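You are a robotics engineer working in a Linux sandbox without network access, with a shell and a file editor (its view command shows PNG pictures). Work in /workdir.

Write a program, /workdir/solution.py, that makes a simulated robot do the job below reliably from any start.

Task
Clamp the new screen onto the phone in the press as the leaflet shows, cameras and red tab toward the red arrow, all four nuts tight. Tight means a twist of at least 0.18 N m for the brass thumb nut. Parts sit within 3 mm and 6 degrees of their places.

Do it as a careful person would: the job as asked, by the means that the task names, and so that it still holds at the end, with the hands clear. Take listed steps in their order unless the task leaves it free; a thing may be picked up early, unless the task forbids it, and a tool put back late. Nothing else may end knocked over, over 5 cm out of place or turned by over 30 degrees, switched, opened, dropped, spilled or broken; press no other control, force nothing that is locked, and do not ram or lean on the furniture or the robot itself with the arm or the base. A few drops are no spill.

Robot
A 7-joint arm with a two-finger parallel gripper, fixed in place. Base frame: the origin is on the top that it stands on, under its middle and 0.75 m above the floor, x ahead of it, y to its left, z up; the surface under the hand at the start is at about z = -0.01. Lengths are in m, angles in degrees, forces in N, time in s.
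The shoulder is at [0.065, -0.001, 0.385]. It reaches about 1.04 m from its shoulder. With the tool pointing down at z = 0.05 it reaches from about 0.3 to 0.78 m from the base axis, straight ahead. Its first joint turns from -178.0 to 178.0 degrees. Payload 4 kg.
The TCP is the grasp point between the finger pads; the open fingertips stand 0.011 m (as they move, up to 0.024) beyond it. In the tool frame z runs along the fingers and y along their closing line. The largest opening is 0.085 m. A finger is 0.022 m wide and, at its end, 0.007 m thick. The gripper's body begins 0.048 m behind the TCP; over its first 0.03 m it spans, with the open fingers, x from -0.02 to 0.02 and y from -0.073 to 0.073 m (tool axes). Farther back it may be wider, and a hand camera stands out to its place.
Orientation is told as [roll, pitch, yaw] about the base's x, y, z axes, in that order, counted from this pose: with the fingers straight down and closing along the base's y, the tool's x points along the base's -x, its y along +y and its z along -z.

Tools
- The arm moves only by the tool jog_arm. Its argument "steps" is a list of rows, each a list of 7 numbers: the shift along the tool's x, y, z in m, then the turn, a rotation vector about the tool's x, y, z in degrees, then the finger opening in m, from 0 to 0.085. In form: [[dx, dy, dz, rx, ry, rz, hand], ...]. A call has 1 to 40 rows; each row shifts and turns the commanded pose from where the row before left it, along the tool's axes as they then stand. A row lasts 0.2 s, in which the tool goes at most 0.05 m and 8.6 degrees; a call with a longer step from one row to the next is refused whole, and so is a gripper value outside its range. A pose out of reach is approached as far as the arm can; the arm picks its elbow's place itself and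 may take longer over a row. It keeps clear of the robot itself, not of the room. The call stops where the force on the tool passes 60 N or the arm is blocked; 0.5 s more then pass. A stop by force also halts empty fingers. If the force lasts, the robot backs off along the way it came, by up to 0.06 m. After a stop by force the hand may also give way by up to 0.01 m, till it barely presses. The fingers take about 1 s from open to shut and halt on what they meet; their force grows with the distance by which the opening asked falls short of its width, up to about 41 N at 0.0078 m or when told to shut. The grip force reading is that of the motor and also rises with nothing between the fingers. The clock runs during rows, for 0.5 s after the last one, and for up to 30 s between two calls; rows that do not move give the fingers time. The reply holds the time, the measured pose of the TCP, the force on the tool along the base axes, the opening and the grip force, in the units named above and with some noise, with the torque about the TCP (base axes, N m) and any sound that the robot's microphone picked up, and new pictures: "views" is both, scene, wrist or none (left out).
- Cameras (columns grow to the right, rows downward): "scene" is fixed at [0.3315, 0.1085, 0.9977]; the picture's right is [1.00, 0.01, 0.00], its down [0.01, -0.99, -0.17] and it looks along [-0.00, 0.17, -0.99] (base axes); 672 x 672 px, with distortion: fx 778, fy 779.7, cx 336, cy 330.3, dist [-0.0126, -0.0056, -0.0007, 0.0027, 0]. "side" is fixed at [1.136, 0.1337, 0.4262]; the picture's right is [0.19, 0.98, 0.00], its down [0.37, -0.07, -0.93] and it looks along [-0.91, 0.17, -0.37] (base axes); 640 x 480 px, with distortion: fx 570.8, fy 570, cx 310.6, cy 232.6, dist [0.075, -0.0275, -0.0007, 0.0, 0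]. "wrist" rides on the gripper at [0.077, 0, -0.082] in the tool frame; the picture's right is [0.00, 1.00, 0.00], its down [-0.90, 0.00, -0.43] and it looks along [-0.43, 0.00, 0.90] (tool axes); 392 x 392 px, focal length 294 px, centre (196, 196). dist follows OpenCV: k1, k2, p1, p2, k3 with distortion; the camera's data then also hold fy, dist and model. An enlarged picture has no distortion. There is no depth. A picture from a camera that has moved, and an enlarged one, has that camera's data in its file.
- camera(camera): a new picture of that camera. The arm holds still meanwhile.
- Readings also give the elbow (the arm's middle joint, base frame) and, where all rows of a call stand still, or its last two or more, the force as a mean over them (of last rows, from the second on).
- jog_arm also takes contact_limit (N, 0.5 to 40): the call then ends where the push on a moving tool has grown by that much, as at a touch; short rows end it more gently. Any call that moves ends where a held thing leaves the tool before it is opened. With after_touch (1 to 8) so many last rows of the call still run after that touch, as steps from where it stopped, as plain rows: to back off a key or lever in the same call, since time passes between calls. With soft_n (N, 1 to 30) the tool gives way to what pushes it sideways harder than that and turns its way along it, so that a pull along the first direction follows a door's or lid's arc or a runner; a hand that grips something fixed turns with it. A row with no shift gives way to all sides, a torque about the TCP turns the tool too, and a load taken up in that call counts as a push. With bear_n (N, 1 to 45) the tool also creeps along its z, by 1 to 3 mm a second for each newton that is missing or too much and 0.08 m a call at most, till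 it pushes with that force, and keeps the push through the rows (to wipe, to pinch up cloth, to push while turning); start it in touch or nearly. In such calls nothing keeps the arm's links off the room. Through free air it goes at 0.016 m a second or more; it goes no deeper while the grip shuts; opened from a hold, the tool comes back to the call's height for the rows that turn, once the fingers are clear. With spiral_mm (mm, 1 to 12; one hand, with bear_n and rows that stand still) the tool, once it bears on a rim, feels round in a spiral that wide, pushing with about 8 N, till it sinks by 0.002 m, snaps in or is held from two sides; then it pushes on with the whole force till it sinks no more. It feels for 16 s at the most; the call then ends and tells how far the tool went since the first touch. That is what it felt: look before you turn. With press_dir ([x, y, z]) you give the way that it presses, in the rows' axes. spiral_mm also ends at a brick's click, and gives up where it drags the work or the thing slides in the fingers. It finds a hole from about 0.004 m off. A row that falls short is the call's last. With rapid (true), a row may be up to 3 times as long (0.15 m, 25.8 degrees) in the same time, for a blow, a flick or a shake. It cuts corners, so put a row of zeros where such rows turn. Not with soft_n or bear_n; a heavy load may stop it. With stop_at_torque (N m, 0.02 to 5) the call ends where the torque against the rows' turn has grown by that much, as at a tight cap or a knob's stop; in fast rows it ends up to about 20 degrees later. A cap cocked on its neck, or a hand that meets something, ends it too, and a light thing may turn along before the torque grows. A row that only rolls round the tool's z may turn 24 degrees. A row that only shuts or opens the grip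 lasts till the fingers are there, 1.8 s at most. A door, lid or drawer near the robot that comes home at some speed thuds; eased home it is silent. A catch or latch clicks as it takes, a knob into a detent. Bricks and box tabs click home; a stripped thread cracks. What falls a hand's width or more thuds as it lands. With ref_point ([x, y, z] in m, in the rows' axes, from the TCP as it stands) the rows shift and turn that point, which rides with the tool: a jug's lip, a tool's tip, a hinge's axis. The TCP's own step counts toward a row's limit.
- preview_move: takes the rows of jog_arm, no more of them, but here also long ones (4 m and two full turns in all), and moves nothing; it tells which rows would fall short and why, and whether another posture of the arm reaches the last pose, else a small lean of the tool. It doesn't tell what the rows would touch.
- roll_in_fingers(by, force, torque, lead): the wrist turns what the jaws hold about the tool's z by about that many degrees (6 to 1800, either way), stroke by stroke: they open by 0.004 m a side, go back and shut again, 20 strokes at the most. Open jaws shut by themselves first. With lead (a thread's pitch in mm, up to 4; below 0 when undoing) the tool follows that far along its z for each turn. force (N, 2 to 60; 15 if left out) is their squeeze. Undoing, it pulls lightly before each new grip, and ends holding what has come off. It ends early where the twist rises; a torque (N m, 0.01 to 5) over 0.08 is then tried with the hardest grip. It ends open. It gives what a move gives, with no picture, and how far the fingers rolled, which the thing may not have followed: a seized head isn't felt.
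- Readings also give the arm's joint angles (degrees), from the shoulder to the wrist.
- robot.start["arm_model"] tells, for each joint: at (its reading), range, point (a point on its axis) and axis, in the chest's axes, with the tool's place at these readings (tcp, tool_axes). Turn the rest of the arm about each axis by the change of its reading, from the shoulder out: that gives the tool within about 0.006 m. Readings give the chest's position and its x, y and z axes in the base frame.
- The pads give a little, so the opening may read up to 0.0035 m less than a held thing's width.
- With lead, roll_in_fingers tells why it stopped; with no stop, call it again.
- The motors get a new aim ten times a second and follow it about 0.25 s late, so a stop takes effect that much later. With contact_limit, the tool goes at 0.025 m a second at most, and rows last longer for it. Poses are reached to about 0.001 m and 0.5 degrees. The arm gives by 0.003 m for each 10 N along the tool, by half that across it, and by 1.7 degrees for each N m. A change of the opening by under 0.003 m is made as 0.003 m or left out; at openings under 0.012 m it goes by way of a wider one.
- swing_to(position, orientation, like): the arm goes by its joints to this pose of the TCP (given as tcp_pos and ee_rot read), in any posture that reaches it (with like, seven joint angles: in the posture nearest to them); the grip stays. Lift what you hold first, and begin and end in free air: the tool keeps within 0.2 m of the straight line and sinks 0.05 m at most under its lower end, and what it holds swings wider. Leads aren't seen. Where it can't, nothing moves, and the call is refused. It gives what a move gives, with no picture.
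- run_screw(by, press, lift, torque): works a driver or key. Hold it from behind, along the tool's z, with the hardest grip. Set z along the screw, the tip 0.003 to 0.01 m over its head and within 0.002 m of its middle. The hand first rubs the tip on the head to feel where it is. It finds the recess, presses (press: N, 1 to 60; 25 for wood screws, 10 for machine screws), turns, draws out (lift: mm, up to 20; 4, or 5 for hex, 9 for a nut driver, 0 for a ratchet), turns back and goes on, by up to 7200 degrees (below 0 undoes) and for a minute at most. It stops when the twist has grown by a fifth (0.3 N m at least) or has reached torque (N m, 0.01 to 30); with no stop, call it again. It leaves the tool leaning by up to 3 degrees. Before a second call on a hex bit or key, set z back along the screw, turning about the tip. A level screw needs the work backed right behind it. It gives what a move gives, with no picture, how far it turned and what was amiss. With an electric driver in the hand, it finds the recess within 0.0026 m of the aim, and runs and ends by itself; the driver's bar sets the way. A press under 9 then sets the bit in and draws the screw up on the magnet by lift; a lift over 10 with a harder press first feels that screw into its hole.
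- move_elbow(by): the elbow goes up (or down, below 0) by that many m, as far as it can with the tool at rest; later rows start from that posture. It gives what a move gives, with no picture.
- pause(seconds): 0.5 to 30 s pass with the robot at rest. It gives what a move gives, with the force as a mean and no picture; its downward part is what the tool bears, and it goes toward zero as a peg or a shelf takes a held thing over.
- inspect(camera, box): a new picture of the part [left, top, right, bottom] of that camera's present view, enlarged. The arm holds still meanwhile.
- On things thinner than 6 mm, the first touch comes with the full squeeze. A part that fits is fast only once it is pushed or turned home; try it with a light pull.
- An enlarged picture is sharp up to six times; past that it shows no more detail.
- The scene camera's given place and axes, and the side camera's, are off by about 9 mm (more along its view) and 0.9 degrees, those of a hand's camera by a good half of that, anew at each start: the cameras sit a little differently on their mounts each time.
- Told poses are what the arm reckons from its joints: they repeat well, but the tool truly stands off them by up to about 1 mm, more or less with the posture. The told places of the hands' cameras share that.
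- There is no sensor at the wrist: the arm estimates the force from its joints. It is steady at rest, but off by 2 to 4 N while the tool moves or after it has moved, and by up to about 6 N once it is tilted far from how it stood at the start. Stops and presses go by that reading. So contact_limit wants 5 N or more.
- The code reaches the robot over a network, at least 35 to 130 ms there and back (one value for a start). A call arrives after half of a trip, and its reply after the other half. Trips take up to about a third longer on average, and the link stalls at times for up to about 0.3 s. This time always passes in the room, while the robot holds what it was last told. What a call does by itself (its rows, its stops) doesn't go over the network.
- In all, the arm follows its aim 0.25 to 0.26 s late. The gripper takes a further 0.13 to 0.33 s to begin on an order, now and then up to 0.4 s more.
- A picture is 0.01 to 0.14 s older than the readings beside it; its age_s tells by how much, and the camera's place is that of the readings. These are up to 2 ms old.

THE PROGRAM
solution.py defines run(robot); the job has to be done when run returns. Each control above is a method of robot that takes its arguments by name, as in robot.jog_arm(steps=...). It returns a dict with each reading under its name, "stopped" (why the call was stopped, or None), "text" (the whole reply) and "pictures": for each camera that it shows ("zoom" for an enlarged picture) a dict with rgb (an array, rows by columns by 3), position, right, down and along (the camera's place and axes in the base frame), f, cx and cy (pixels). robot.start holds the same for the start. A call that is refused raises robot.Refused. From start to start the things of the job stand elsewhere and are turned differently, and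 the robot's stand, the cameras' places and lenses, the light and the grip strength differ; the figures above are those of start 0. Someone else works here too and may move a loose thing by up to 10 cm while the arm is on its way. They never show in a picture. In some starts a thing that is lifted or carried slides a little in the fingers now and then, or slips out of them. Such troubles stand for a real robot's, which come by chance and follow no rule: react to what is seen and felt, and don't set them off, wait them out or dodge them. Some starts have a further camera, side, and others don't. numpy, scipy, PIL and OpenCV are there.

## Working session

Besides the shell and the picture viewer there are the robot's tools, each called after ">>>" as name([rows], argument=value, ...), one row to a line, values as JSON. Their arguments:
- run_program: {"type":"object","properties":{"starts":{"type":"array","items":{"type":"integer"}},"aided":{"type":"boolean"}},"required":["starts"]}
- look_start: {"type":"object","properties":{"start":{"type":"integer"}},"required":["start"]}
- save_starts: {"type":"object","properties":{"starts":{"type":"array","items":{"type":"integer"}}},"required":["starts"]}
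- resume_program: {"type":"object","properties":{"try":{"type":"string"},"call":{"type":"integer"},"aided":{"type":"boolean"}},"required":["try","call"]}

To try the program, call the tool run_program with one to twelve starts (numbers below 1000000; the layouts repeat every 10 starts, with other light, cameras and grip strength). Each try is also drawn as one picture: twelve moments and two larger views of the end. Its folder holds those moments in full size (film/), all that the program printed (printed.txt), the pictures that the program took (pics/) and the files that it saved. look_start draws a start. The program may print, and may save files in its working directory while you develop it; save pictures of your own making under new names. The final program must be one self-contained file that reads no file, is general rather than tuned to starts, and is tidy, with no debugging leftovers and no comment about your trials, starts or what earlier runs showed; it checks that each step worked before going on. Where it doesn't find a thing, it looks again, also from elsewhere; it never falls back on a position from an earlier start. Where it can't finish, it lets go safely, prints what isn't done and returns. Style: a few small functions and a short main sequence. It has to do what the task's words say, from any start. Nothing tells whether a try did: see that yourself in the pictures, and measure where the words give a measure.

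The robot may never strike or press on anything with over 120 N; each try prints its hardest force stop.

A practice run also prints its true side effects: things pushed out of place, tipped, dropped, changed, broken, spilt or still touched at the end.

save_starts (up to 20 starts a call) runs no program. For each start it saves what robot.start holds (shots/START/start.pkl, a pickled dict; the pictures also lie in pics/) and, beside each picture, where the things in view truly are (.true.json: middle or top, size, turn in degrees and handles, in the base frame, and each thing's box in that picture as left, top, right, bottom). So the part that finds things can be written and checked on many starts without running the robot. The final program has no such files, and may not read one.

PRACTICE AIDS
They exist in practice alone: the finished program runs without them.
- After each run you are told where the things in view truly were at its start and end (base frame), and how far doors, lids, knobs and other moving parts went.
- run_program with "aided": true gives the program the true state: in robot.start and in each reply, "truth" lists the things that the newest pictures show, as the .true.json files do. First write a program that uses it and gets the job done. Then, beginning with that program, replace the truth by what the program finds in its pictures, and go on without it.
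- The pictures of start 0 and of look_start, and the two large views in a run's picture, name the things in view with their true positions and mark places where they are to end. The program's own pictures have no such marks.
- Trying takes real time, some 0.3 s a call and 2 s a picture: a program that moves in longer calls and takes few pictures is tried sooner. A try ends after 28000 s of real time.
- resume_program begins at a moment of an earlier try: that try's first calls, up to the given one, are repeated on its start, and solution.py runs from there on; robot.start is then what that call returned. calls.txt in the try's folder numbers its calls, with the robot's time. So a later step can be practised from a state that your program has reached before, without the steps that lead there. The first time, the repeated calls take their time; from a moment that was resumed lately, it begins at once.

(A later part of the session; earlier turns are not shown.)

>>> run_program(starts=[1])

```text
start 1: the program ran to its end; ended at 1497 s after 445 calls; force stops 0; side effects: none; picture: runs/016_start1/film.png
truly, at the start (base frame, m): black rubber cushion middle [0.317, -0.09, 0.013], turned -39.0 degrees; screenless phone middle [0.259, -0.161, 0.014], turned -39.0 degrees; new screen middle [0.203, -0.229, 0.012], turned -39.0 degrees; orange silicone pad middle [0.48, -0.536, 0.013], turned -40.0 degrees; pressure plate middle [0.537, -0.469, 0.015], turned -40.0 degrees; red clamp bar middle [0.588, -0.408, 0.015], turned -40.0 degrees; red clamp bar middle [0.623, -0.366, 0.015], turned -40.0 degrees; brass thumb nut middle [0.33, -0.383, 0.008], turned 164.0 degrees; brass thumb nut middle [0.262, -0.35, 0.008], turned 159.0 degrees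; brass thumb nut middle [0.462, -0.157, 0.008], turned 95.0 degrees; brass thumb nut middle [0.544, -0.242, 0.008], turned 113.0 degrees; grey press parts mat middle [0.547, -0.457, 0.005], turned -40.0 degrees; screen press leaflet middle [0.607, -0.099, 0.133], turned -41.0 degrees; grey phone mat middle [0.26, -0.16, 0.005], turned -39.0 degrees
truly, at the end (base frame, m): black rubber cushion middle [0.42, -0.279, 0.018], turned -45.0 degrees; screenless phone middle [0.421, -0.28, 0.024], turned -45.0 degrees; new screen middle [0.421, -0.279, 0.028], turned -45.0 degrees; orange silicone pad middle [0.421, -0.28, 0.033], turned -45.0 degrees; pressure plate middle [0.42, -0.279, 0.041], turned -45.0 degrees; red clamp bar middle [0.447, -0.307, 0.051], turned 45.0 degrees; red clamp bar middle [0.393, -0.252, 0.051], turned 45.0 degrees; brass thumb nut middle [0.36, -0.286, 0.064], turned -37.0 degrees; brass thumb nut middle [0.414, -0.34, 0.064], turned -14.0 degrees; brass thumb nut middle [0.481, -0.272, 0.064], turned -2.0 degrees; brass thumb nut middle [0.428, -0.219, 0.064], turned 1.0 degrees; screen press leaflet middle [0.607, -0.099, 0.133], turned -41.0 degrees; grey press parts mat middle [0.545, -0.46, 0.005], turned -40.0 degrees; grey phone mat middle [0.26, -0.16, 0.005], turned -39.0 degrees
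truly, parts that move: teal mailer left inner wall turns from 90 (shut) to 0 (open) degrees: 0 at the start, 0 to 0 on the way, 0 at the end
The screen is clamped and all four nuts are tight.
```

```bash
cd /workdir; ls; ls runs; wc -l src/*.py; cat build.sh lg.sh; ls runs/016_start1
```

```text
__pycache__
arm0.py
arm1.py
ba0.py
build.sh
debug.py
dev.py
ed.py
exp.py
fits.py
gather.py
lg.sh
lib.py
pics
resume.py
runs
shots
solution.py
src
start0
t1.py
t10.py
t2.py
t3.py
t4.py
t5.py
t6.py
t7.py
t8.py
t9.py
t_model.py
t_press.py
v
002_start0
003_start0
004_start0
005_start0
006_start0
007_start0
008_start0
009_start0
009_start1
009_start17
009_start2
009_start3
009_start4
009_start5
009_start6
009_start8
009_start9
010_start1
011_start1
012_start1
013_start1
014_start1
015_start1
016_start1
   77 src/a_geometry.py
   70 src/b_models.py
  139 src/c_vision.py
  101 src/d_parts.py
  125 src/e_arm.py
   74 src/f_press.py
  322 src/g_bench.py
  908 total
#!/bin/sh
cd /workdir; cat src/[a-z]_*.py "$@" > solution.py; python3 -m py_compile solution.py && wc -l solution.py
#!/bin/sh
# compact log: lg.sh run [grep -v pattern]
grep -v -E "^ *[0-9.]+ +(mv   .* True|grip)" runs/$1/log.txt | sed -e 's/  */ /g' -e 's/\[ /[/g' -e 's/ \]/]/g' -e 's/the force on the tool changed by as much.*/touch/' | cut -c1-${2:-170}
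calls.txt
film
film.png
fits.pkl
log.txt
pics
printed.txt
solution.py
```

```bash
cd /workdir; cat src/a_geometry.py src/b_models.py src/c_vision.py
```

```text
"""Clamp a new screen onto a phone in the screen press.

Poses are 4 x 4 matrices in the base frame. A thing's frame has its origin in the middle of
its top face, z up and x along its length; the press's x points away from its red arrow.
"""
import copy
import itertools
from dataclasses import dataclass

import cv2
import numpy as np
from scipy.ndimage import shift
from scipy.optimize import least_squares
from scipy.spatial.transform import Rotation

MM = 0.001
inv = np.linalg.inv


class Trouble(Exception):
    """A step could not be done."""


class Lost(Trouble):
    """A part is nowhere to be seen."""


# ---------------------------------------------------------------- poses

def frame(x=0.0, y=0.0, z=0.0, yaw=0.0, pitch=0.0, roll=0.0):
    pose = np.eye(4)
    pose[:3, :3] = Rotation.from_euler("xyz", [roll, pitch, yaw], degrees=True).as_matrix()
    pose[:3, 3] = x, y, z
    return pose


DOWNWARD = frame(roll=180)      # the tool over a thing, with the hand camera on its +x side


def carry(pose, points):
    return np.asarray(points) @ pose[:3, :3].T + pose[:3, 3]


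def wrap(angle):
    return (angle + 180) % 360 - 180


def yaw_of(pose):
    return np.degrees(np.arctan2(pose[1, 0], pose[0, 0]))


def tilt_of(pose):
    return np.degrees(np.arccos(min(1.0, abs(pose[2, 2]))))


def apart(a, b):
    """Level distance between two poses."""
    return np.hypot(*(a[:2, 3] - b[:2, 3]))


def at_height(pose, z):
    moved = pose.copy()
    moved[2, 3] = z
    return moved


def raised(pose, by):
    return at_height(pose, pose[2, 3] + by)


def levelled(pose):
    return frame(*pose[:3, 3], yaw_of(pose))


def offset_of(pose):
    """A pose's shift and its turn as a rotation vector in degrees."""
    return pose[:3, 3], Rotation.from_matrix(pose[:3, :3]).as_rotvec(degrees=True)


# ---------------------------------------------------------------- shapes of the things
# An outline is a table of edge points: x, y, z, the outward normal, and the height of the wall
# below. A wall that faces the camera is seen by its foot, or left out if its height is UNCLEAR.

UNCLEAR = np.nan


def line(start, end, z=0.0, wall=UNCLEAR, spacing=2.5):
    """Edge points between two corners, taken anticlockwise; sizes in mm."""
    start, end = np.array(start, float), np.array(end, float)
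    length = np.hypot(*(end - start))
    dx, dy = (end - start) / length
    count = max(2, round(length / spacing))
    return np.array([[*(start + (end - start) * (k + 0.5) / count) * MM, z * MM, dy, -dx, wall * MM]
                     for k in range(count)])


def arc(x, y, radius, count, z=0.0, wall=0.0, span=360):
    angles = np.radians((np.arange(count) + 0.5) * span / count)
    return np.array([[(x + radius * c) * MM, (y + radius * s) * MM, z * MM, c, s, wall * MM]
                     for c, s in zip(np.cos(angles), np.sin(angles))])


def mirrored(*edges):
    """A whole outline from its quarter."""
    quarter = np.vstack(edges)
    return np.vstack([quarter * [sx, sy, 1, sx, sy, 1] for sx in (1, -1) for sy in (1, -1)])


def slab_edges(z, wall):
    return mirrored(line((62, 0), (62, 22), z, wall, 1.5), arc(55, 22, 7, 4, z, wall, span=90),
                    line((55, 29), (0, 29), z, wall))


@dataclass(frozen=True, eq=False)
class Kind:
    name: str
    thickness: float
    edges: np.ndarray
    bite: float                 # how far below its top the fingertips take it
    length: float = 0.124
    width: float = 0.058
    rest: float = 0.010         # how high over the table it is laid out


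CUSHION = Kind("black cushion", 0.005, slab_edges(-0.7, 3), 0.012)
PHONE = Kind("phone", 0.007, slab_edges(-3, 1), 0.013)
SCREEN = Kind("new screen", 0.003, slab_edges(-0.3, 0.5), 0.010)
PAD = Kind("orange pad", 0.006, slab_edges(-0.7, 0), 0.012)
PLATE = Kind("pressure plate", 0.010, slab_edges(-1, 0), 0.0115)
BAR = Kind("clamp bar", 0.010, mirrored(line((59, 0), (59, 8), -0.5, 0, 1), line((58, 8.8), (0, 8.8), -0.5, 0),
                                        arc(48, 0, 4.2, 14, span=180)), 0.015, 0.118, 0.018)
NUT = Kind("thumb nut", 0.016, np.vstack([arc(0, 0, 12.7, 48), arc(0, 0, 3.2, 16)]), 0.014, 0.025, 0.025, 0.0)

PHONE_LENSES = [(-40, 2), (-33, 14), (-46, 16)]     # mm
SCREEN_TAB = frame(x=-0.047)

PRESS_EDGES = np.vstack([
    mirrored(line((89.7, 0), (89.7, 58), -1.7, spacing=5), line((84, 63.7), (0, 63.7), -1.7, spacing=5),
             line((67.5, 17), (67.5, 33), 25.9), line((66, 34.5), (50, 34.5), 25.9),
             arc(81, 55, 4, 8, 2.3, UNCLEAR)),
    line((-71.9, -10), (-71.9, 10), wall=0), line((-73, 11.3), (-85, 1), wall=0),
    line((-85, -1), (-73, -11.3), wall=0)])
BED_HEIGHT = 0.016                      # over the table; the heights below are over the bed
GUIDE_TOP, THREAD_START, STUD_TOP = 0.026, 0.0465, 0.053
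STUD_X, STUD_Y = 0.038, 0.048
STUD_POINTS = np.vstack([arc(sx * 38, sy * 48, 3, 6, z)[:, :3] for sx in (1, -1) for sy in (1, -1) for z in (35, 53)])
PITCH = 1.0                             # mm


# ---------------------------------------------------------------- pictures

class View:
    """A picture with its camera's pose, corrected by the error of the camera's mount."""

    def __init__(self, picture, mount=np.eye(4)):
        self.told = np.eye(4)
        self.told[:3] = np.column_stack([picture[k] for k in ("right", "down", "along", "position")])
        self.pose = self.told @ mount
        self.lens = np.array([[picture["f"], 0, picture["cx"]],
                              [0, picture.get("fy", picture["f"]), picture["cy"]], [0, 0, 1.0]])
        self.rgb = np.asarray(picture["rgb"], np.float32)
        if picture.get("dist") is not None:
            self.rgb = cv2.undistort(self.rgb, self.lens, np.asarray(picture["dist"], float))

    def project(self, points):
        rays = carry(inv(self.pose), points) @ self.lens.T
        return rays[..., :2] / np.maximum(rays[..., 2:], 1e-6)

    def sample(self, pixels):
        """Colours at a 2-D array of pixels; NaN outside the picture."""
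        return cv2.remap(self.rgb, pixels.astype(np.float32), None, cv2.INTER_LINEAR,
                         borderValue=(np.nan,) * 3)

    def plan(self, pose, half_x, half_y, step):
        """The plane of a pose as seen from straight above, and the places of its cells."""
        x, y = np.meshgrid(np.arange(-half_x, half_x + step / 2, step),
                           np.arange(-half_y, half_y + step / 2, step))
        places = carry(pose, np.dstack([x, y, np.zeros_like(x)]))
        return self.sample(self.project(places)), places

    def pixel_at(self, pose):
        """The size of a pixel at a pose's distance."""
        return np.linalg.norm(self.pose[:3, 3] - pose[:3, 3]) / self.lens[0, 0]

    def without_lines(self, pose, width):
        """The same view with dark lines up to that width filled in."""
        view = copy.copy(self)
        size = int(width / self.pixel_at(pose)) | 1
        view.rgb = cv2.morphologyEx(self.rgb, cv2.MORPH_CLOSE, np.ones((size, size)))
        return view


def is_red(rgb):
    return rgb[..., 0] > 1.9 * np.maximum(rgb[..., 1], rgb[..., 2]) + 10


def spot_press(view, height):
    """Rough pose of the press: a blue plate of the right size with a red arrow at one end."""
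    step = 2 * MM
    rgb, places = view.plan(frame(*view.pose[:2, 3], height), 0.75, 0.75, step)
    blueness = (rgb[..., 2] - rgb[..., 0]) / (rgb[..., 2] + rgb[..., 0] + 10)
    best, best_error = None, 0.3
    for threshold in (0.08, 0.15, 0.22):
        blue = cv2.morphologyEx(np.uint8(blueness > threshold), cv2.MORPH_OPEN, np.ones((2, 2)))
        for contour in cv2.findContours(blue, cv2.RETR_EXTERNAL, cv2.CHAIN_APPROX_SIMPLE)[0]:
            middle, sides, angle = cv2.minAreaRect(contour)
            length, width = max(sides) * step, min(sides) * step
            if not 0.14 < length < 0.22 or cv2.contourArea(contour) < 0.75 * sides[0] * sides[1]:
                continue
            scale = length / 0.180
            error = abs(scale - 1) + 2 * abs(width / scale / 0.128 - 1)
            centre = places[0, 0] + step * np.array([*middle, 0])
            centre = view.pose[:3, 3] + (centre - view.pose[:3, 3]) / scale
            for end in (0, 180):
                pose = frame(*centre, angle + end + 90 * (sides[0] < sides[1]))
                arrow = view.plan(pose @ frame(x=-0.077), 0.012, 0.014, MM)[0]
                if error < best_error and is_red(arrow).mean() > 0.04:
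                    best, best_error = pose, error
    return best


def find_edges(view, pose, edges, reach):
    """Look across each visible model edge, within reach (m), for the sharpest change of colour.

    Returns the model points, the picture's normals there, the pixels found and their contrast.
    """
    facing = np.sum((carry(inv(pose), view.pose[:3, 3])[:2] - edges[:, :2]) * edges[:, 3:5], axis=1) > 0
    model = edges[:, :3] - np.outer(np.where(facing, edges[:, 5], 0), [0, 0, 1])
    clear = np.isfinite(model[:, 2])
    model, outward = model[clear], edges[clear, 3:5] @ pose[:3, :2].T
    points = carry(pose, model)
    pixels = view.project(points)
    along = view.project(points + MM * np.cross(pose[:3, 2], outward)) - pixels
    normals = along[:, ::-1] * [1, -1] / np.linalg.norm(along, axis=1, keepdims=True)
    span = max(3.0, reach / view.pixel_at(pose))
    offsets = np.arange(-span - 1, span + 1.25, 0.5)
    across = pixels[:, None] + offsets[:, None] * normals[:, None]
    profile = np.mean([view.sample(across + k * along[:, None]) for k in (-0.6, 0, 0.6)], axis=0)
    contrast = np.linalg.norm(profile[:, 3:] - profile[:, :-3], axis=2)
    offsets = (offsets[3:] + offsets[:-3]) / 2
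    use = np.isfinite(contrast).all(axis=1)
    contrast = contrast[use]
    peak = 1 + np.argmax((contrast * np.exp(-(offsets / span) ** 2))[:, 1:-1], axis=1)
    before, top, after = (contrast[np.arange(len(peak)), peak + k] for k in (-1, 0, 1))
    offset = offsets[peak] + 0.5 * np.clip((after - before) / (4 * top - 2 * before - 2 * after + 1e-6), -1, 1)
    return model[use], normals[use], pixels[use] + offset[:, None] * normals[use], top


def nudged(pose, change):
    """A pose shifted (mm) and turned (degrees: yaw, pitch, roll) in its own frame."""
    return pose @ frame(*np.multiply(change[:3], MM), *change[3:])


def fit_outline(view, pose, edges, give, reaches=(4, 3, 2, 1.2, 0.8)):
    """Fit an outline to a picture; give says how far each of nudged's six values may stray.

    Returns the pose and the share of the visible outline that lies on an edge in the picture.
    """
    change, share, pixel = np.zeros(6), 0.0, view.pixel_at(pose) / MM
    for reach in reaches:
        points, normals, found, contrast = find_edges(view, nudged(pose, change), edges, reach * MM)
        if len(points) < len(edges) / 4:
            return pose, 0.0
        weight = np.minimum(contrast / 20, 1)

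        def misses(change):
            seen = view.project(carry(nudged(pose, change), points))
            return np.sum((seen - found) * normals, axis=1) * pixel

        def residuals(change):
            off = misses(change) / (reach / 3)
            return np.r_[weight * off / (1 + off ** 2) ** 0.4, change / give]

        change = least_squares(residuals, change, max_nfev=20).x
        share = np.mean((np.abs(misses(change)) < max(0.45, 0.6 * pixel)) & (contrast > 8))
    return nudged(pose, change), share


def best_fit(view, guesses, edges, give):
    return max((fit_outline(view, guess, edges, give) for guess in guesses), key=lambda fit: fit[1])


def along_sight(view, pose, lifts):
    """The pose moved along the camera's line of sight, so that it rises by each lift (mm)."""
    sight = view.pose[:3, 3] - pose[:3, 3]
    return [frame(*sight / sight[2] * lift * MM) @ pose for lift in lifts]
```

```bash
cd /workdir; cat src/d_parts.py src/e_arm.py src/f_press.py
```

```text
# ---------------------------------------------------------------- recognising the parts

def peaks(score, least):
    """Row and column of each local maximum of a map."""
    return np.argwhere((score >= cv2.dilate(score, np.ones((9, 9), np.uint8))) & (score > least))


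def rectangles(view, kind, centre, tilt, radius):
    """Scored poses round a centre, tilted as given, where all four sides of a part lie on edges."""
    step = 2 * MM
    length, width = kind.length / step, kind.width / step
    for yaw in range(0, 180, 3):
        pose = centre @ frame(0, 0, 0, yaw, *tilt)
        rgb, places = view.plan(pose, radius + kind.length / 2, radius + kind.length / 2, step)
        across, along = (np.nan_to_num(np.linalg.norm(slope, axis=2))
                         for slope in np.gradient(np.sqrt(rgb + 10), axis=(0, 1)))
        ends = cv2.blur(np.tanh(2 * np.maximum(along - across, 0)), (1, round(0.8 * width) | 1))
        sides = cv2.blur(np.tanh(2 * np.maximum(across - along, 0)), (round(0.9 * length) | 1, 1))
        score = np.prod([shift(ends, (0, sign * length / 2), order=1) * shift(sides, (sign * width / 2, 0), order=1)
                         for sign in (1, -1)], axis=0) ** 0.25
        for row, column in peaks(score, 0.5):
            yield score[row, column], frame(*places[row, column] - pose[:3, 3]) @ pose


def yellow_rings(view, centre, radius):
    """Scored poses round a centre where a disc of a nut's size is yellower than all about it."""
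    rgb, places = view.plan(centre, radius + 0.03, radius + 0.03, MM)
    red, green, blue = np.moveaxis(np.nan_to_num(rgb), 2, 0)
    yellow = (green - blue - 0.5 * np.abs(red - green)) / (green + blue + 10)
    distance = np.hypot(*np.mgrid[-22:23, -22:23])
    inside, outside = (np.float32((low < distance) & (distance < high)) for low, high in ((5, 12), (15, 22)))
    score = cv2.filter2D(yellow, -1, inside / inside.sum() - outside / outside.sum())
    for row, column in peaks(score, 0.06):
        yield score[row, column], frame(*places[row, column], yaw_of(centre))


def shows_lenses(view, pose):
    shade = view.plan(pose, 0.06, 0.028, MM)[0].mean(axis=2)
    spots = cv2.blur(shade, (13, 13)) / (cv2.blur(shade, (5, 5)) + 10)
    return all(spots[y + 26:y + 31, x + 58:x + 63].max() > 1.3 for x, y in PHONE_LENSES)


def looks_like(view, kind, pose):
    """Whether the face at a pose has the part's colours and marks, the right way round."""
    face = view.plan(pose, kind.length / 2 - 4 * MM, kind.width / 2 - 4 * MM, MM)[0]
    if not np.isfinite(face).all():
        return False
    colour = red, green, blue = np.median(face, axis=(0, 1))
    if kind is BAR:
        return is_red(colour)
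    if kind is NUT:
        hole = view.plan(pose, 1.5 * MM, 1.5 * MM, MM)[0]
        return green > 0.68 * red and blue < 0.65 * green and hole[..., 1].mean() < 0.85 * green
    if kind is PHONE:
        return shows_lenses(view, pose)
    grey = 0.9 * red < green < 1.35 * red and 0.9 * green < blue < 1.25 * green
    tabs = [is_red(view.plan(end @ SCREEN_TAB, 4 * MM, 7 * MM, MM)[0]).mean() > 0.4
            for end in (pose, pose @ frame(yaw=180))]
    if kind is SCREEN:
        return grey and tabs[0] and not tabs[1]
    shade = cv2.GaussianBlur(np.log(face.mean(axis=2) + 20), (0, 0), 1.5)
    if any(tabs) or np.mean(np.hypot(*np.gradient(shade)) > 0.04) > 0.1:
        return False
    if kind is PAD:
        return green < 0.75 * red and blue < 0.6 * green
    surround = view.plan(pose, kind.length / 2, kind.width / 2 + 8 * MM, MM)[0][[0, 2, -3, -1]]
    dark = colour.mean() < min(95, 0.85 * np.nanmedian(surround))
    return grey and dark == (kind is CUSHION)


def fit_part(view, kind, guesses, free):
    """A part's pose near one of the guesses, or None; unless it is free it keeps their tilt."""
    give = [5, 5, 5, 3, 5, 5] if free else [5, 5, 0.5, 3, 0.02, 0.02]
    if kind is NUT:
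        give[3:] = [0.02] * 3
    pose, share = best_fit(view.without_lines(guesses[0], 2 * MM) if kind is PHONE else view,
                           guesses, kind.edges, give)
    return pose if share > 0.7 and looks_like(view, kind, pose) else None


def locate(view, kind, centre, radius, tilts=((0, 0),), lifts=(0,)):
    """The parts of a kind that a picture shows within a radius of a centre.

    They are sought at the given tilts (pitch, roll) and at the given heights (mm) over the centre.
    """
    guesses = []
    for plane in along_sight(view, centre, lifts):
        guesses += yellow_rings(view, plane, radius) if kind is NUT else [
            guess for tilt in tilts for guess in rectangles(view, kind, plane, tilt, radius)]
    found, tries = [], 0
    for _, guess in sorted(guesses, key=lambda item: -item[0]):
        if tries == 25 or apart(guess, centre) > radius or any(apart(guess, pose) < 0.02 for pose in found):
            continue
        ends = [end for end in (guess, guess @ frame(yaw=180)) if looks_like(view, kind, end)]
        if ends:
            tries += 1
            pose = fit_part(view, kind, ends[:1], free=len(lifts) > 1)
            found += [] if pose is None else [pose]
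    return found


# ---------------------------------------------------------------- the arm

def fingertip_lead(opening):
    """How far the fingertips stand beyond the TCP; they swing forward as they close."""
    return np.sqrt(0.0575 ** 2 - (opening / 2 - 0.0055) ** 2) - 0.033


def bearing(pose):
    """Direction of a pose as seen from the arm's first joint."""
    return np.degrees(np.arctan2(pose[1, 3], pose[0, 3] - 0.06))


def box_corners(pose, half_x, half_y):
    return carry(pose, [[sx * half_x, sy * half_y, 0] for sx in (1, -1) for sy in (1, -1)])


class Arm:
    """Moves by absolute poses and takes pictures with the hand camera."""

    def __init__(self, robot):
        self.robot = robot
        self.take(robot.start)
        self.aim = self.pose
        self.opening = 0.085
        self.camera = inv(self.pose) @ View(robot.start["pictures"]["wrist"]).told
        self.mount = np.eye(4)

    def take(self, reading):
        self.reading = reading
        roll, pitch, yaw = reading["ee_rot"]
        self.pose = frame(*reading["tcp_pos"], yaw, pitch, roll) @ frame(pitch=180)

    def wrist_angle(self, goal):
        """About where the last joint would stand at a pose."""
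        return wrap(self.reading["joint angles"][6] + yaw_of(goal) - bearing(goal)
                    - yaw_of(self.aim) + bearing(self.aim))

    def rows(self, goals, step, degrees=8):
        """Rows that lead through the poses, turning the way that the last joint can go."""
        rows, last = [], self.aim
        for start, goal in zip((self.aim, *goals), goals):
            turn = wrap(yaw_of(goal) - yaw_of(start))
            if abs(turn) > 20:
                turn = self.wrist_angle(goal) - self.wrist_angle(start) + wrap(bearing(goal) - bearing(start))
            lean = Rotation.from_matrix((inv(frame(yaw=turn) @ start) @ goal)[:3, :3]).as_rotvec(degrees=True)
            way = goal[:3, 3] - start[:3, 3]
            count = 1 + int(max(np.linalg.norm(way) / step, (abs(turn) + np.linalg.norm(lean)) / degrees))
            for share in np.arange(1, count + 1) / count:
                pose = frame(yaw=turn * share) @ start
                pose[:3, :3] = pose[:3, :3] @ Rotation.from_rotvec(lean * share, degrees=True).as_matrix()
                pose[:3, 3] = start[:3, 3] + way * share
                rows.append([*np.concatenate(offset_of(inv(last) @ pose)).tolist(), self.opening])
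                last = pose
        return rows

    def reaches(self, *goals):
        return (all(abs(self.wrist_angle(goal)) < 168 for goal in goals)
                and "fall short" not in self.robot.preview_move(steps=self.rows(goals, 0.1, 25))["text"])

    def jog(self, rows, **options):
        for first in range(0, len(rows), 40):
            self.take(self.robot.jog_arm(steps=rows[first:first + 40], views="none", **options))
            if self.reading["stopped"]:
                break

    def attempt(self, goal, step, rest=0, **options):
        """Go straight toward a pose; true if it was reached.

        Rows count from the commanded pose, which is kept as the aim and eased toward the readings.
        """
        self.jog(self.rows([goal], step) + [[0.0] * 6 + [self.opening]] * rest, **options)
        stopped = self.reading["stopped"]
        aim = at_height(goal, self.pose[2, 3]) if stopped else goal
        miss, turn = offset_of(inv(aim) @ self.pose)
        on_course = np.linalg.norm(miss) < 4 * MM and np.linalg.norm(turn) < 2
        self.aim = aim @ frame(*0.3 * miss, *0.3 * turn[::-1]) if on_course else self.pose
        return on_course and not stopped

    def move(self, goal, step=0.035, rest=0):
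        if not self.attempt(goal, step, rest):
            raise Trouble(self.reading["stopped"] or "the arm fell short of a pose")

    def lower(self, goal, step=4 * MM, force=6):
        """Go down gently; true if nothing was in the way."""
        return self.attempt(goal, step, contact_limit=force)

    def rise(self, height):
        if self.aim[2, 3] < height - 2 * MM:
            self.move(at_height(self.aim, height), step=0.02)

    def travel(self, goal, height):
        """Go to a pose by way of a height that clears everything."""
        self.rise(height)
        if abs(self.reading["joint angles"][2]) > 30:
            self.take(self.robot.move_elbow(by=0.3))
        self.move(at_height(goal, max(height, goal[2, 3])), rest=1)
        if goal[2, 3] < height:
            self.move(goal, step=0.02)

    def grip(self, opening):
        self.opening = opening
        self.jog([[0.0] * 6 + [opening]])

    def holds(self, kind):
        return self.opening == 0 and abs(self.reading["width"] - kind.width) < 4.5 * MM

    def view(self):
        return View(self.robot.camera(camera="wrist")["pictures"]["wrist"], self.mount)

    def close_view(self, pose, half_x, half_y):
        """An enlarged picture of a rectangle round a pose."""
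        lens = self.robot.start["pictures"]["wrist"]
        rays = carry(inv(self.pose @ self.camera @ self.mount), box_corners(pose, half_x, half_y))
        pixels = rays[:, :2] / rays[:, 2:] * lens["f"] + [lens["cx"], lens["cy"]]
        full = len(lens["rgb"])
        side = np.clip(np.ptp(pixels, axis=0).max(), full / 6, full - 2)
        corner = np.clip((pixels.min(axis=0) + pixels.max(axis=0) - side) / 2, 0, full - side)
        box = [int(value) for value in (*corner, *(corner + side))]
        return View(self.robot.inspect(camera="wrist", box=box)["pictures"]["zoom"], self.mount)

    def pose_in(self, view):
        """The tool's pose when a picture was taken."""
        return view.told @ inv(self.camera)


# ---------------------------------------------------------------- finding the press

def viewpoint(target, heading, height):
    """The tool pose from which the camera looks steeply down on a target; it leans back for a far one."""
    lean = -12 if np.hypot(*target[:2, 3]) > 0.62 else 0
    return frame(*target[:3, 3], heading, lean) @ frame(x=0.3 * height - 0.055, z=height) @ DOWNWARD


def search_press(arm):
    """Look for the press with both cameras, from ever new places of the arm."""
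    pictures = arm.robot.start["pictures"]
    views = [View(pictures["scene"]), View(pictures["wrist"])]
    side = np.sign(bearing(arm.pose)) or 1
    for angle in side * np.array([15, 45, 75, -15, -45, -75, 0]):
        for view in views:
            press = spot_press(view, 0.01)
            if press is not None:
                return press
        for between in np.linspace(bearing(arm.aim), angle, 4)[1:]:
            arm.move(frame(x=0.06, yaw=between) @ frame(x=0.48, z=0.34) @ DOWNWARD)
        views = [arm.view(), View(arm.robot.camera(camera="scene")["pictures"]["scene"])]
    raise Trouble("the press was not found")


def solve_mount(sightings, press):
    """The camera mount's error and the press's pose that agree with all sightings."""
    points = PRESS_EDGES[::4, :3]
    seen = [(view, view.project(carry(pose, points))) for view, pose in sightings]

    def unpack(values):
        return nudged(np.eye(4), values[:6]), nudged(press, [*values[6:8], 0, values[8], 0, 0])

    def misses(values):
        mount, pose = unpack(values)
        for view, _ in seen:
            view.pose = view.told @ mount
        return np.concatenate([view.project(carry(pose, points)) - pixels for view, pixels in seen]).ravel()

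    return unpack(least_squares(misses, np.zeros(9)).x)


def measure_press(arm, press):
    """Measure the press, and with it how the hand camera really sits, from several sides."""
    sightings = []
    arm.travel(viewpoint(press, yaw_of(press), 0.3), 0.32)
    for turn, aside in ((0, 0), (-80, 0), (0, -0.075), (100, 0), (0, 0.06), (45, -0.04), (-45, 0.04), (20, 0)):
        arm.move(viewpoint(press @ frame(y=aside), yaw_of(press) + turn, 0.19), rest=2)
        view = arm.close_view(press, 0.115, 0.09) if sightings else arm.view()
        spotted = spot_press(view, press[2, 3])
        if spotted is None:
            continue
        pose, share = best_fit(view, along_sight(view, spotted, range(0, 25, 5)), PRESS_EDGES, [5, 5, 10, 3, 1, 1])
        if share > 0.8:
            press = press if sightings else levelled(pose)
            sightings.append((view, pose))
        if len(sightings) == 5:
            arm.mount, press = solve_mount(sightings, press)
            return touch_press(arm, press)
    raise Trouble("the press could not be measured")


def touch_press(arm, press):
    """Pictures from upright poses leave the height open: settle it by a light touch."""
    arm.opening = 0.058
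    tool = press @ frame(z=fingertip_lead(arm.opening)) @ DOWNWARD
    arm.travel(raised(tool, 0.03), tool[2, 3] + 0.12)
    if arm.lower(raised(tool, -0.035), step=3 * MM):
        raise Trouble("the press's bed was not where it was seen")
    error = arm.pose[2, 3] - tool[2, 3]
    camera = arm.pose @ arm.camera
    arm.mount = inv(camera) @ raised(camera @ arm.mount, error)
    return raised(press, error)
```

```bash
cd /workdir; cat src/g_bench.py debug.py resume.py
```

```text
# ---------------------------------------------------------------- finding and taking parts

LOOKOUTS = [(-0.21, -0.02), (0, -0.13), (0, 0.1), (0.22, -0.03)]    # in the press's frame
LEAFLET_Y = 0.18                                                    # the leaflet stands beyond
FALLEN_TILTS = [(0, 0), (15, 0), (-15, 0), (0, 30), (0, -30)]
FALLEN_LIFTS = range(-10, 60, 13)


class Bench:
    """The press and what is known of the things round it."""

    def __init__(self, arm, press):
        self.arm, self.press = arm, press
        self.table = press[2, 3] - BED_HEIGHT
        self.clear = self.table + 0.13          # a height at which the tool passes over everything
        self.latest = press @ frame(x=-0.1)     # where the next search begins
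        self.fitted = []                        # kind and pose of each part that is in its place
        self.vacated = []                       # kind and pose of each part as it lay on its rails

    def travel(self, goal):
        self.arm.travel(goal, self.clear)

    def laid_out_height(self, kind):
        return self.table + kind.rest + kind.thickness

    def is_laid_out(self, kind, pose):
        return abs(pose[2, 3] - self.laid_out_height(kind)) < 4 * MM and tilt_of(pose) < 3

    def is_loose(self, kind, pose):
        return ((inv(self.press) @ pose)[1, 3] < LEAFLET_Y
                and not any(other is kind and apart(pose, place) < 0.012 for other, place in self.fitted))

    def obstacles(self, loose):
        """Points on the press, on the fitted parts and on the given loose ones."""
        return np.vstack([carry(self.press, STUD_POINTS), carry(self.press, PRESS_EDGES[:, :3]),
                          *(carry(pose, kind.edges[:, :3]) for kind, pose in self.fitted + loose)])


def search(bench, kind, fallen):
    """Poses of the loose parts of a kind in the first picture that shows any."""
    arm = bench.arm
    spots = sorted((bench.press @ frame(*spot) for spot in LOOKOUTS), key=lambda spot: apart(spot, bench.latest))
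    for turn, spot in itertools.product((0, 35, -35), spots):
        lookout = viewpoint(spot, yaw_of(spot) + turn, 0.29)
        if not arm.reaches(at_height(arm.aim, bench.clear), lookout):
            continue
        bench.travel(lookout)
        view, centre = arm.view(), at_height(spot, bench.laid_out_height(kind))
        for lies in [(), (FALLEN_TILTS, FALLEN_LIFTS)] if fallen or turn else [()]:
            found = [pose for pose in locate(view, kind, centre, 0.2, *lies) if bench.is_loose(kind, pose)]
            if found:
                return sorted(found, key=lambda pose: apart(pose, bench.press))
    raise Lost(f"no loose {kind.name} was found")


def look_closely(bench, kind, pose, free=False):
    """The pose of a part near a guess, and the tool's pose, from a new enlarged picture."""
    view = bench.arm.close_view(pose, kind.length / 2 + 0.016, kind.width / 2 + 0.016)
    guesses = [pose @ frame(z=z * MM) for z in (0, -3, -6, -9, 4)]
    seen = None if free else fit_part(view, kind, guesses, free=False)
    if seen is None:
        seen = fit_part(view, kind, [guess @ frame(0, 0, 0, 0, *tilt) for guess in guesses[::2]
                                     for tilt in ((0, 0), (7, 0), (-7, 0), (0, 12), (0, -12))], free=True)
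    if seen is None:
        raise Trouble(f"the {kind.name} is not where it was expected")
    return seen, bench.arm.pose_in(view)


def grasp(kind, turn=0, offset=0, lean=0):
    """The tool's pose in a part's frame, turned, shifted along the part (mm) and leaning toward the camera."""
    depth = kind.bite - 0.011 * np.sin(np.radians(abs(lean)))
    return (frame(yaw=turn) @ frame(x=offset * MM, z=-depth, pitch=lean)
            @ frame(z=fingertip_lead(kind.width)) @ DOWNWARD)


def grasps(bench, kind, part):
    """Ways to take a part, the most central, upright and untwisted first."""
    turns = sorted(range(0, 360, 15 if kind is NUT else 180),
                   key=lambda turn: abs(wrap(yaw_of(part) + turn - yaw_of(bench.press))))
    shifts = [(0, 0)] if kind is NUT else [(0, 0), (0, 5), (0, 10), (10, 10), (-12, 0), (18, 15), (-25, 0),
                                           (20, 25), (30, 0), (-40, 0), (45, 10), (45, 25)]
    return [grasp(kind, turn, *shift) for turn in turns for shift in shifts]


def hand_clears(bench, kind, tool, obstacles):
    """Whether the open hand can be lowered to a pose past the obstacles and the leaflet."""
    x, y, z = carry(inv(tool), obstacles).T
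    height = fingertip_lead(kind.width) - z
    beyond = np.abs(y) - kind.width / 2
    touched = ((height > max(0, kind.bite - kind.thickness)) & (beyond > -4 * MM)
               & (beyond < np.interp(height, [0, 0.02, 0.045], [0.016, 0.02, 0.042]))
               & (np.abs(x) < np.interp(height, [0.035, 0.045], [0.016, 0.023])))
    return not touched.any() and carry(inv(bench.press) @ tool, [0.1, 0, -0.08])[1] < LEAFLET_Y + 0.02


def within_reach(bench, tool):
    """Whether the tool can be lowered to a pose, with a margin downward and toward the robot's base."""
    margin = frame(*-4 * MM * tool[:2, 3] / np.linalg.norm(tool[:2, 3]), -4 * MM)
    return bench.arm.reaches(at_height(tool, bench.clear), tool, margin @ tool)


def reach_down(arm, kind, part, way):
    """Feel with the open fingers how deep they can go round a part; returns the grasp that this allows."""
    swing = fingertip_lead(kind.width) - fingertip_lead(arm.opening)
    if not arm.lower(part @ frame(z=-swing) @ way):
        short = (inv(part) @ arm.pose)[2, 3] - way[2, 3] + swing + 0.5 * MM
        if short > kind.bite - 1.5 * MM:
            raise Trouble(f"the fingers met something on the way to the {kind.name}")
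        way = frame(z=max(0, short)) @ way
    arm.move(part @ way)
    return way


def pick_up(bench, kind, part, others):
    """Close the fingers on a part; returns where it lay and its pose in the tool frame."""
    arm = bench.arm
    arm.opening = kind.width + 0.013
    obstacles = bench.obstacles([(kind, other) for other in others])
    way = next((way for way in grasps(bench, kind, part)
                if hand_clears(bench, kind, part @ way, obstacles) and within_reach(bench, part @ way)), None)
    if way is None:
        raise Trouble(f"the {kind.name} is out of reach")
    if kind is NUT:
        part, way = part @ frame(yaw=yaw_of(way)), grasp(NUT)
    fallen = not bench.is_laid_out(kind, part)
    bench.travel(part @ frame(z=kind.bite + 0.02) @ way)
    part = look_closely(bench, kind, part, free=fallen)[0]
    part = levelled(part) if tilt_of(part) < 3 else part
    arm.move(part @ frame(z=kind.bite + 0.004) @ way, step=0.01)
    way = reach_down(arm, kind, part, way)
    arm.grip(0)
    if not arm.holds(kind):
        raise Trouble(f"the fingers missed the {kind.name}")
    if kind.rest and not fallen:
        bench.vacated.append((kind, part))
    return part, inv(way) @ frame(x=-(inv(part) @ arm.pose @ inv(way))[0, 3])


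def let_go(bench, kind):
    bench.arm.grip(kind.width + 0.009)
    bench.arm.rise(bench.clear)


def set_aside(bench, kind, hold, source):
    """Put the held part down on vacated rails where it can be taken by its middle, else where it lay."""
    rails = (raised(pose, kind.thickness - other.thickness)
             for other, pose in reversed(bench.vacated) if other.width == kind.width)
    spot = next((spot for spot in rails if within_reach(bench, spot @ grasp(kind, lean=5))), source)
    bench.travel(raised(spot @ inv(hold), 0.015))
    bench.arm.lower(raised(spot @ inv(hold), -2 * MM), step=2 * MM)
    let_go(bench, kind)


# ---------------------------------------------------------------- putting parts in the press

NUDGES = [(0, 0), (0, 0), (1, 0), (-1, 0), (0, 1), (0, -1), (2, 0), (-2, 0)]    # mm


def measure_hold(bench, kind, hold):
    """A held part's pose in the tool frame: it can only slide and swing between the flat fingers."""
    seen, tool = look_closely(bench, kind, bench.arm.pose @ hold)
    (x, _, z), (_, pitch, _) = offset_of(inv(tool @ hold) @ seen)
    return hold @ frame(x=x, z=z, pitch=pitch)


def suits_press(hold):
    """Whether fingers that hold a part so pass between the studs."""
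    return np.abs(carry(inv(hold), [[0, 0, 0.02], [0, 0, -0.03]])[:, 0]).max() < 0.013


def easiest(bench, kind, hold, place):
    """Of the ways round that a part may lie in its place, the one that twists the wrist least."""
    turns = {NUT: range(0, 360, 90), PHONE: [0], SCREEN: [0]}.get(kind, [0, 180])
    return min((place @ frame(yaw=turn) for turn in turns),
               key=lambda pose: abs(bench.arm.wrist_angle(pose @ inv(hold))))


def bring_over(bench, kind, hold, source, place):
    """Carry the held part over its place, low: flat parts come in between the studs if they can."""
    arm = bench.arm
    x = (inv(bench.press) @ source)[0, 3]
    if kind in (BAR, NUT) or abs(x) < 0.13:
        over = at_height(place, bench.press[2, 3] + STUD_TOP + 0.018 + kind.thickness) @ inv(hold)
        arm.travel(over, max(over[2, 3], arm.aim[2, 3] + 0.03))
    else:
        over = at_height(place, bench.press[2, 3] + GUIDE_TOP + 0.015 + kind.thickness) @ inv(hold)
        arm.travel(frame(*x * bench.press[:3, 0]) @ over, over[2, 3])
        arm.move(over, rest=1)


def insert(bench, kind, hold, place):
    """Lower the held part between the guides or over the studs, till it or the fingertips land."""
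    arm = bench.arm
    foot = place[2, 3] - kind.thickness - bench.press[2, 3]
    depth = (STUD_TOP if kind in (BAR, NUT) else GUIDE_TOP) - foot
    for dx, dy in NUDGES:
        tool = place @ frame(dx * MM, dy * MM) @ inv(hold)
        arm.move(raised(tool, depth + 4 * MM), step=0.01)
        arm.lower(raised(tool, -1.5 * MM), step=2.5 * MM, force=9)
        if not arm.holds(kind):
            raise Trouble(f"the {kind.name} slipped out")
        if arm.pose[2, 3] - tool[2, 3] < max(0, kind.bite - kind.thickness) + 2.5 * MM:
            return
    raise Trouble(f"the {kind.name} does not go in")


def is_in_place(kind, pose, place):
    miss, turn = offset_of(inv(place) @ pose)
    return np.linalg.norm(miss) < 4 * MM and (kind is NUT or np.linalg.norm(turn) < 4)


def carry_in(bench, kind, place, fallen):
    """One try at bringing a part to its place."""
    part, *others = search(bench, kind, fallen)
    bench.latest = part
    source, hold = pick_up(bench, kind, part, others)
    try:
        if not suits_press(hold):
            raise Trouble(f"the {kind.name} could not be taken by its middle")
        place = easiest(bench, kind, hold, place)
        bring_over(bench, kind, hold, source, place)
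        hold = measure_hold(bench, kind, hold)
        insert(bench, kind, hold, place)
    except Trouble:
        if bench.arm.holds(kind):
            set_aside(bench, kind, hold, source)
        raise
    let_go(bench, kind)
    if not is_in_place(kind, look_closely(bench, kind, place)[0], place):
        raise Trouble(f"the {kind.name} is not seated")


def fit(bench, kind, place):
    """Bring a part to its place, beginning anew after a miss or a slip."""
    for attempt in range(6):
        try:
            carry_in(bench, kind, place, fallen=attempt > 0)
            bench.fitted.append((kind, place))
            return
        except Lost:
            raise
        except Trouble as trouble:
            reason, bench.latest = trouble, bench.arm.pose
            let_go(bench, kind)
    raise Trouble(reason)


# ---------------------------------------------------------------- turning the nuts

TORQUE = 0.3        # N m, with a margin over the 0.18 asked for


def turn_nut(bench, nut, by):
    """Turn a nut clockwise by an angle or until it is tight; returns its pose, the angle and whether it is."""
    arm = bench.arm
    arm.opening = NUT.width + 0.012
    way = raised(grasp(NUT), 2 * MM)
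    bench.travel(raised(nut @ way, 0.02))
    turned, tight = 0.0, False
    while by - turned > 20 and not tight:
        if not arm.lower(frame(*nut[:3, 3], yaw_of(arm.aim)) @ way):
            raise Trouble("the fingers met something on the way to a nut")
        arm.take(arm.robot.roll_in_fingers(by=min(1800, by - turned), torque=TORQUE, lead=PITCH))
        arm.aim, arm.opening = arm.pose, arm.reading["width"]
        rolled, tight = arm.reading["fingers rolled"], "twist" in (arm.reading["stopped"] or "")
        if rolled < 20 and not tight:
            raise Trouble("a nut could not be turned")
        turned += rolled
        nut = raised(nut, -rolled / 360 * PITCH * MM)
    arm.rise(bench.clear)
    return nut, turned, tight


def tighten_all(bench, nuts):
    """Go round the nuts until all four are tight at once, since each one eases the others."""
    settled = 0
    for index in itertools.islice(itertools.cycle(range(4)), 20):
        nuts[index], turned, tight = turn_nut(bench, nuts[index], 900)
        settled = 0 if not tight else 1 if turned > 45 else settled + 1
        if settled == 4:
            return
    raise Trouble("the nuts do not come tight")


# ---------------------------------------------------------------- the job

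def assemble(arm, to_do):
    press = measure_press(arm, search_press(arm))
    bench = Bench(arm, press)
    height = 0.0
    for kind in (CUSHION, PHONE, SCREEN, PAD, PLATE):
        height += kind.thickness
        fit(bench, kind, press @ frame(z=height))
        to_do.pop(0)
    height += BAR.thickness
    for x in (STUD_X, -STUD_X):
        fit(bench, BAR, press @ frame(x=x, z=height, yaw=90))
    to_do.pop(0)
    nuts = []
    free_run = (THREAD_START - height) / MM / PITCH * 360
    for side, extra in ((1, -180), (-1, 180)):
        for x in (side * STUD_X, -side * STUD_X):
            place = press @ frame(x, side * STUD_Y, THREAD_START + NUT.thickness)
            fit(bench, NUT, place)
            nuts.append(turn_nut(bench, place, free_run + extra)[0])
    to_do.pop(0)
    tighten_all(bench, nuts)
    to_do.pop(0)
    bench.travel(viewpoint(press, yaw_of(press), 0.29))


def run(robot):
    to_do = ["cushion", "phone", "screen", "pad", "plate", "bars", "nuts", "tightening"]
    arm = Arm(robot)
    try:
        assemble(arm, to_do)
    except (Trouble, robot.Refused) as trouble:
        print(f"Stopped because {trouble}. Not done: {', '.join(to_do)}.")
    else:
        print("The screen is clamped and all four nuts are tight.")


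# ================= DEV LOGGING =================
def _install():
    import pickle, functools
    np.set_printoptions(suppress=True, precision=1, linewidth=200)
    G = globals(); LOG = open('log.txt', 'w'); S = dict(arm=None, n=0, data=[]); G['_S'] = S
    def log(*a):
        t = S['arm'].reading['clock'] if S['arm'] else 0
        print(f'{t:6.1f}', *a, file=LOG, flush=True)
    G['_log'] = log
    def P(p): return f"({p[0,3]*1e3:.1f},{p[1,3]*1e3:.1f},{p[2,3]*1e3:.1f} y{yaw_of(p):.2f} t{tilt_of(p):.2f})" if p is not None else None
    def D(p): a, b = offset_of(p); return f"{a*1e3} {b}"
    def wrapf(owner, name, after):
        f = getattr(owner, name) if owner else G[name]
        @functools.wraps(f)
        def g(*a, **k):
            try: r = f(*a, **k)
            except Trouble as e:
                log('!!', name, e); raise
            after(r, *a, **k); return r
        if owner: setattr(owner, name, g)
        else: G[name] = g
    wrapf(Arm, '__init__', lambda r, s, robot: S.update(arm=s))
    def mv(r, s, goal, step, rest=0, **o):
        log('   mv', 'L' if o else ' ', P(goal), r, D(inv(goal) @ s.pose), np.int32(s.reading['joint angles']), np.array(s.reading['wrist_force']), s.reading['width'], s.reading['stopped'] or '')
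    wrapf(Arm, 'attempt', mv)
    wrapf(Arm, 'grip', lambda r, s, o: log('   grip', o, s.reading['width'], s.reading['gripper_force']))
    wrapf(Arm, 'reaches', lambda r, s, *g: r or log('   no reach', P(g[-1]), round(s.wrist_angle(g[-1]))))
    def bf(r, view, guesses, edges, give):
        pose = guesses[0]
        S['n'] += 1
        log('  fit', S['n'], P(r[0]), 'd', D(inv(pose) @ r[0]), f'share {r[1]:.2f}')
        S['data'].append(dict(n=S['n'], rgb=np.uint8(view.rgb.clip(0, 255)), pose=view.pose, told=view.told, lens=view.lens, guess=pose, fit=r[0], edges=edges, give=give, tool=S['arm'].pose_in(view)))
    wrapf(None, 'best_fit', bf)
    wrapf(None, 'solve_mount', lambda r, s, p: log('MOUNT', D(r[0]), P(r[1]), [D(inv(r[1]) @ v.told @ r[0] @ inv(v.told) @ q) for v, q in s]))
    wrapf(None, 'measure_press', lambda r, a, p: log('PRESS', P(r), D(a.mount)))
    wrapf(None, 'search', lambda r, b, k, f: log('FOUND', k.name, *map(P, r)))
    wrapf(None, 'pick_up', lambda r, b, k, *a: log('PICKED', k.name, P(r[0]), 'hold', D(inv(b.arm.pose) @ r[0] @ DOWNWARD)))
    wrapf(None, 'insert', lambda r, b, k, h, p: log('INSERTED', k.name, 'hold', D(h @ DOWNWARD), 'at', D(inv(p) @ b.arm.pose @ h)))
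    wrapf(None, 'look_closely', lambda r, *a, **k: None)
    wrapf(None, 'carry_in', lambda r, b, k, p, fallen: log('CARRIED', k.name, r))
    wrapf(None, 'turn_nut', lambda r, b, n, by: log('TURNED', D(inv(b.press) @ r[0])[:20], by, r[1:]))
    tk = Arm.take
    def take(s, r):
        tk(s, r)
        if 'fingers rolled' in r: log('  roll', P(s.pose), r['fingers rolled'], r.get('strokes'), r['width'], r['stopped'])
    Arm.take = take
    real = G['run']
    def run(robot):
        try: real(robot)
        finally:
            log('END'); pickle.dump(S['data'], open('fits.pkl', 'wb'))
    G['run'] = run
_install()


def resumed(robot, press, mount=(0,)*6, opening=None):
    r = robot.camera(camera='wrist')
    class R:
        start = {**robot.start, 'pictures': r['pictures']}
        Refused = robot.Refused
        def __getattr__(s, k): return getattr(robot, k)
    arm = Arm(R())
    m = np.eye(4); m[:3, 3] = np.array(mount[:3]) * MM; m[:3, :3] = Rotation.from_rotvec(mount[3:], degrees=True).as_matrix()
    arm.mount = m
    arm.opening = arm.reading['width'] if opening is None else opening
    return arm, Bench(arm, frame(*np.array(press[:3]) * MM, press[3]))
```

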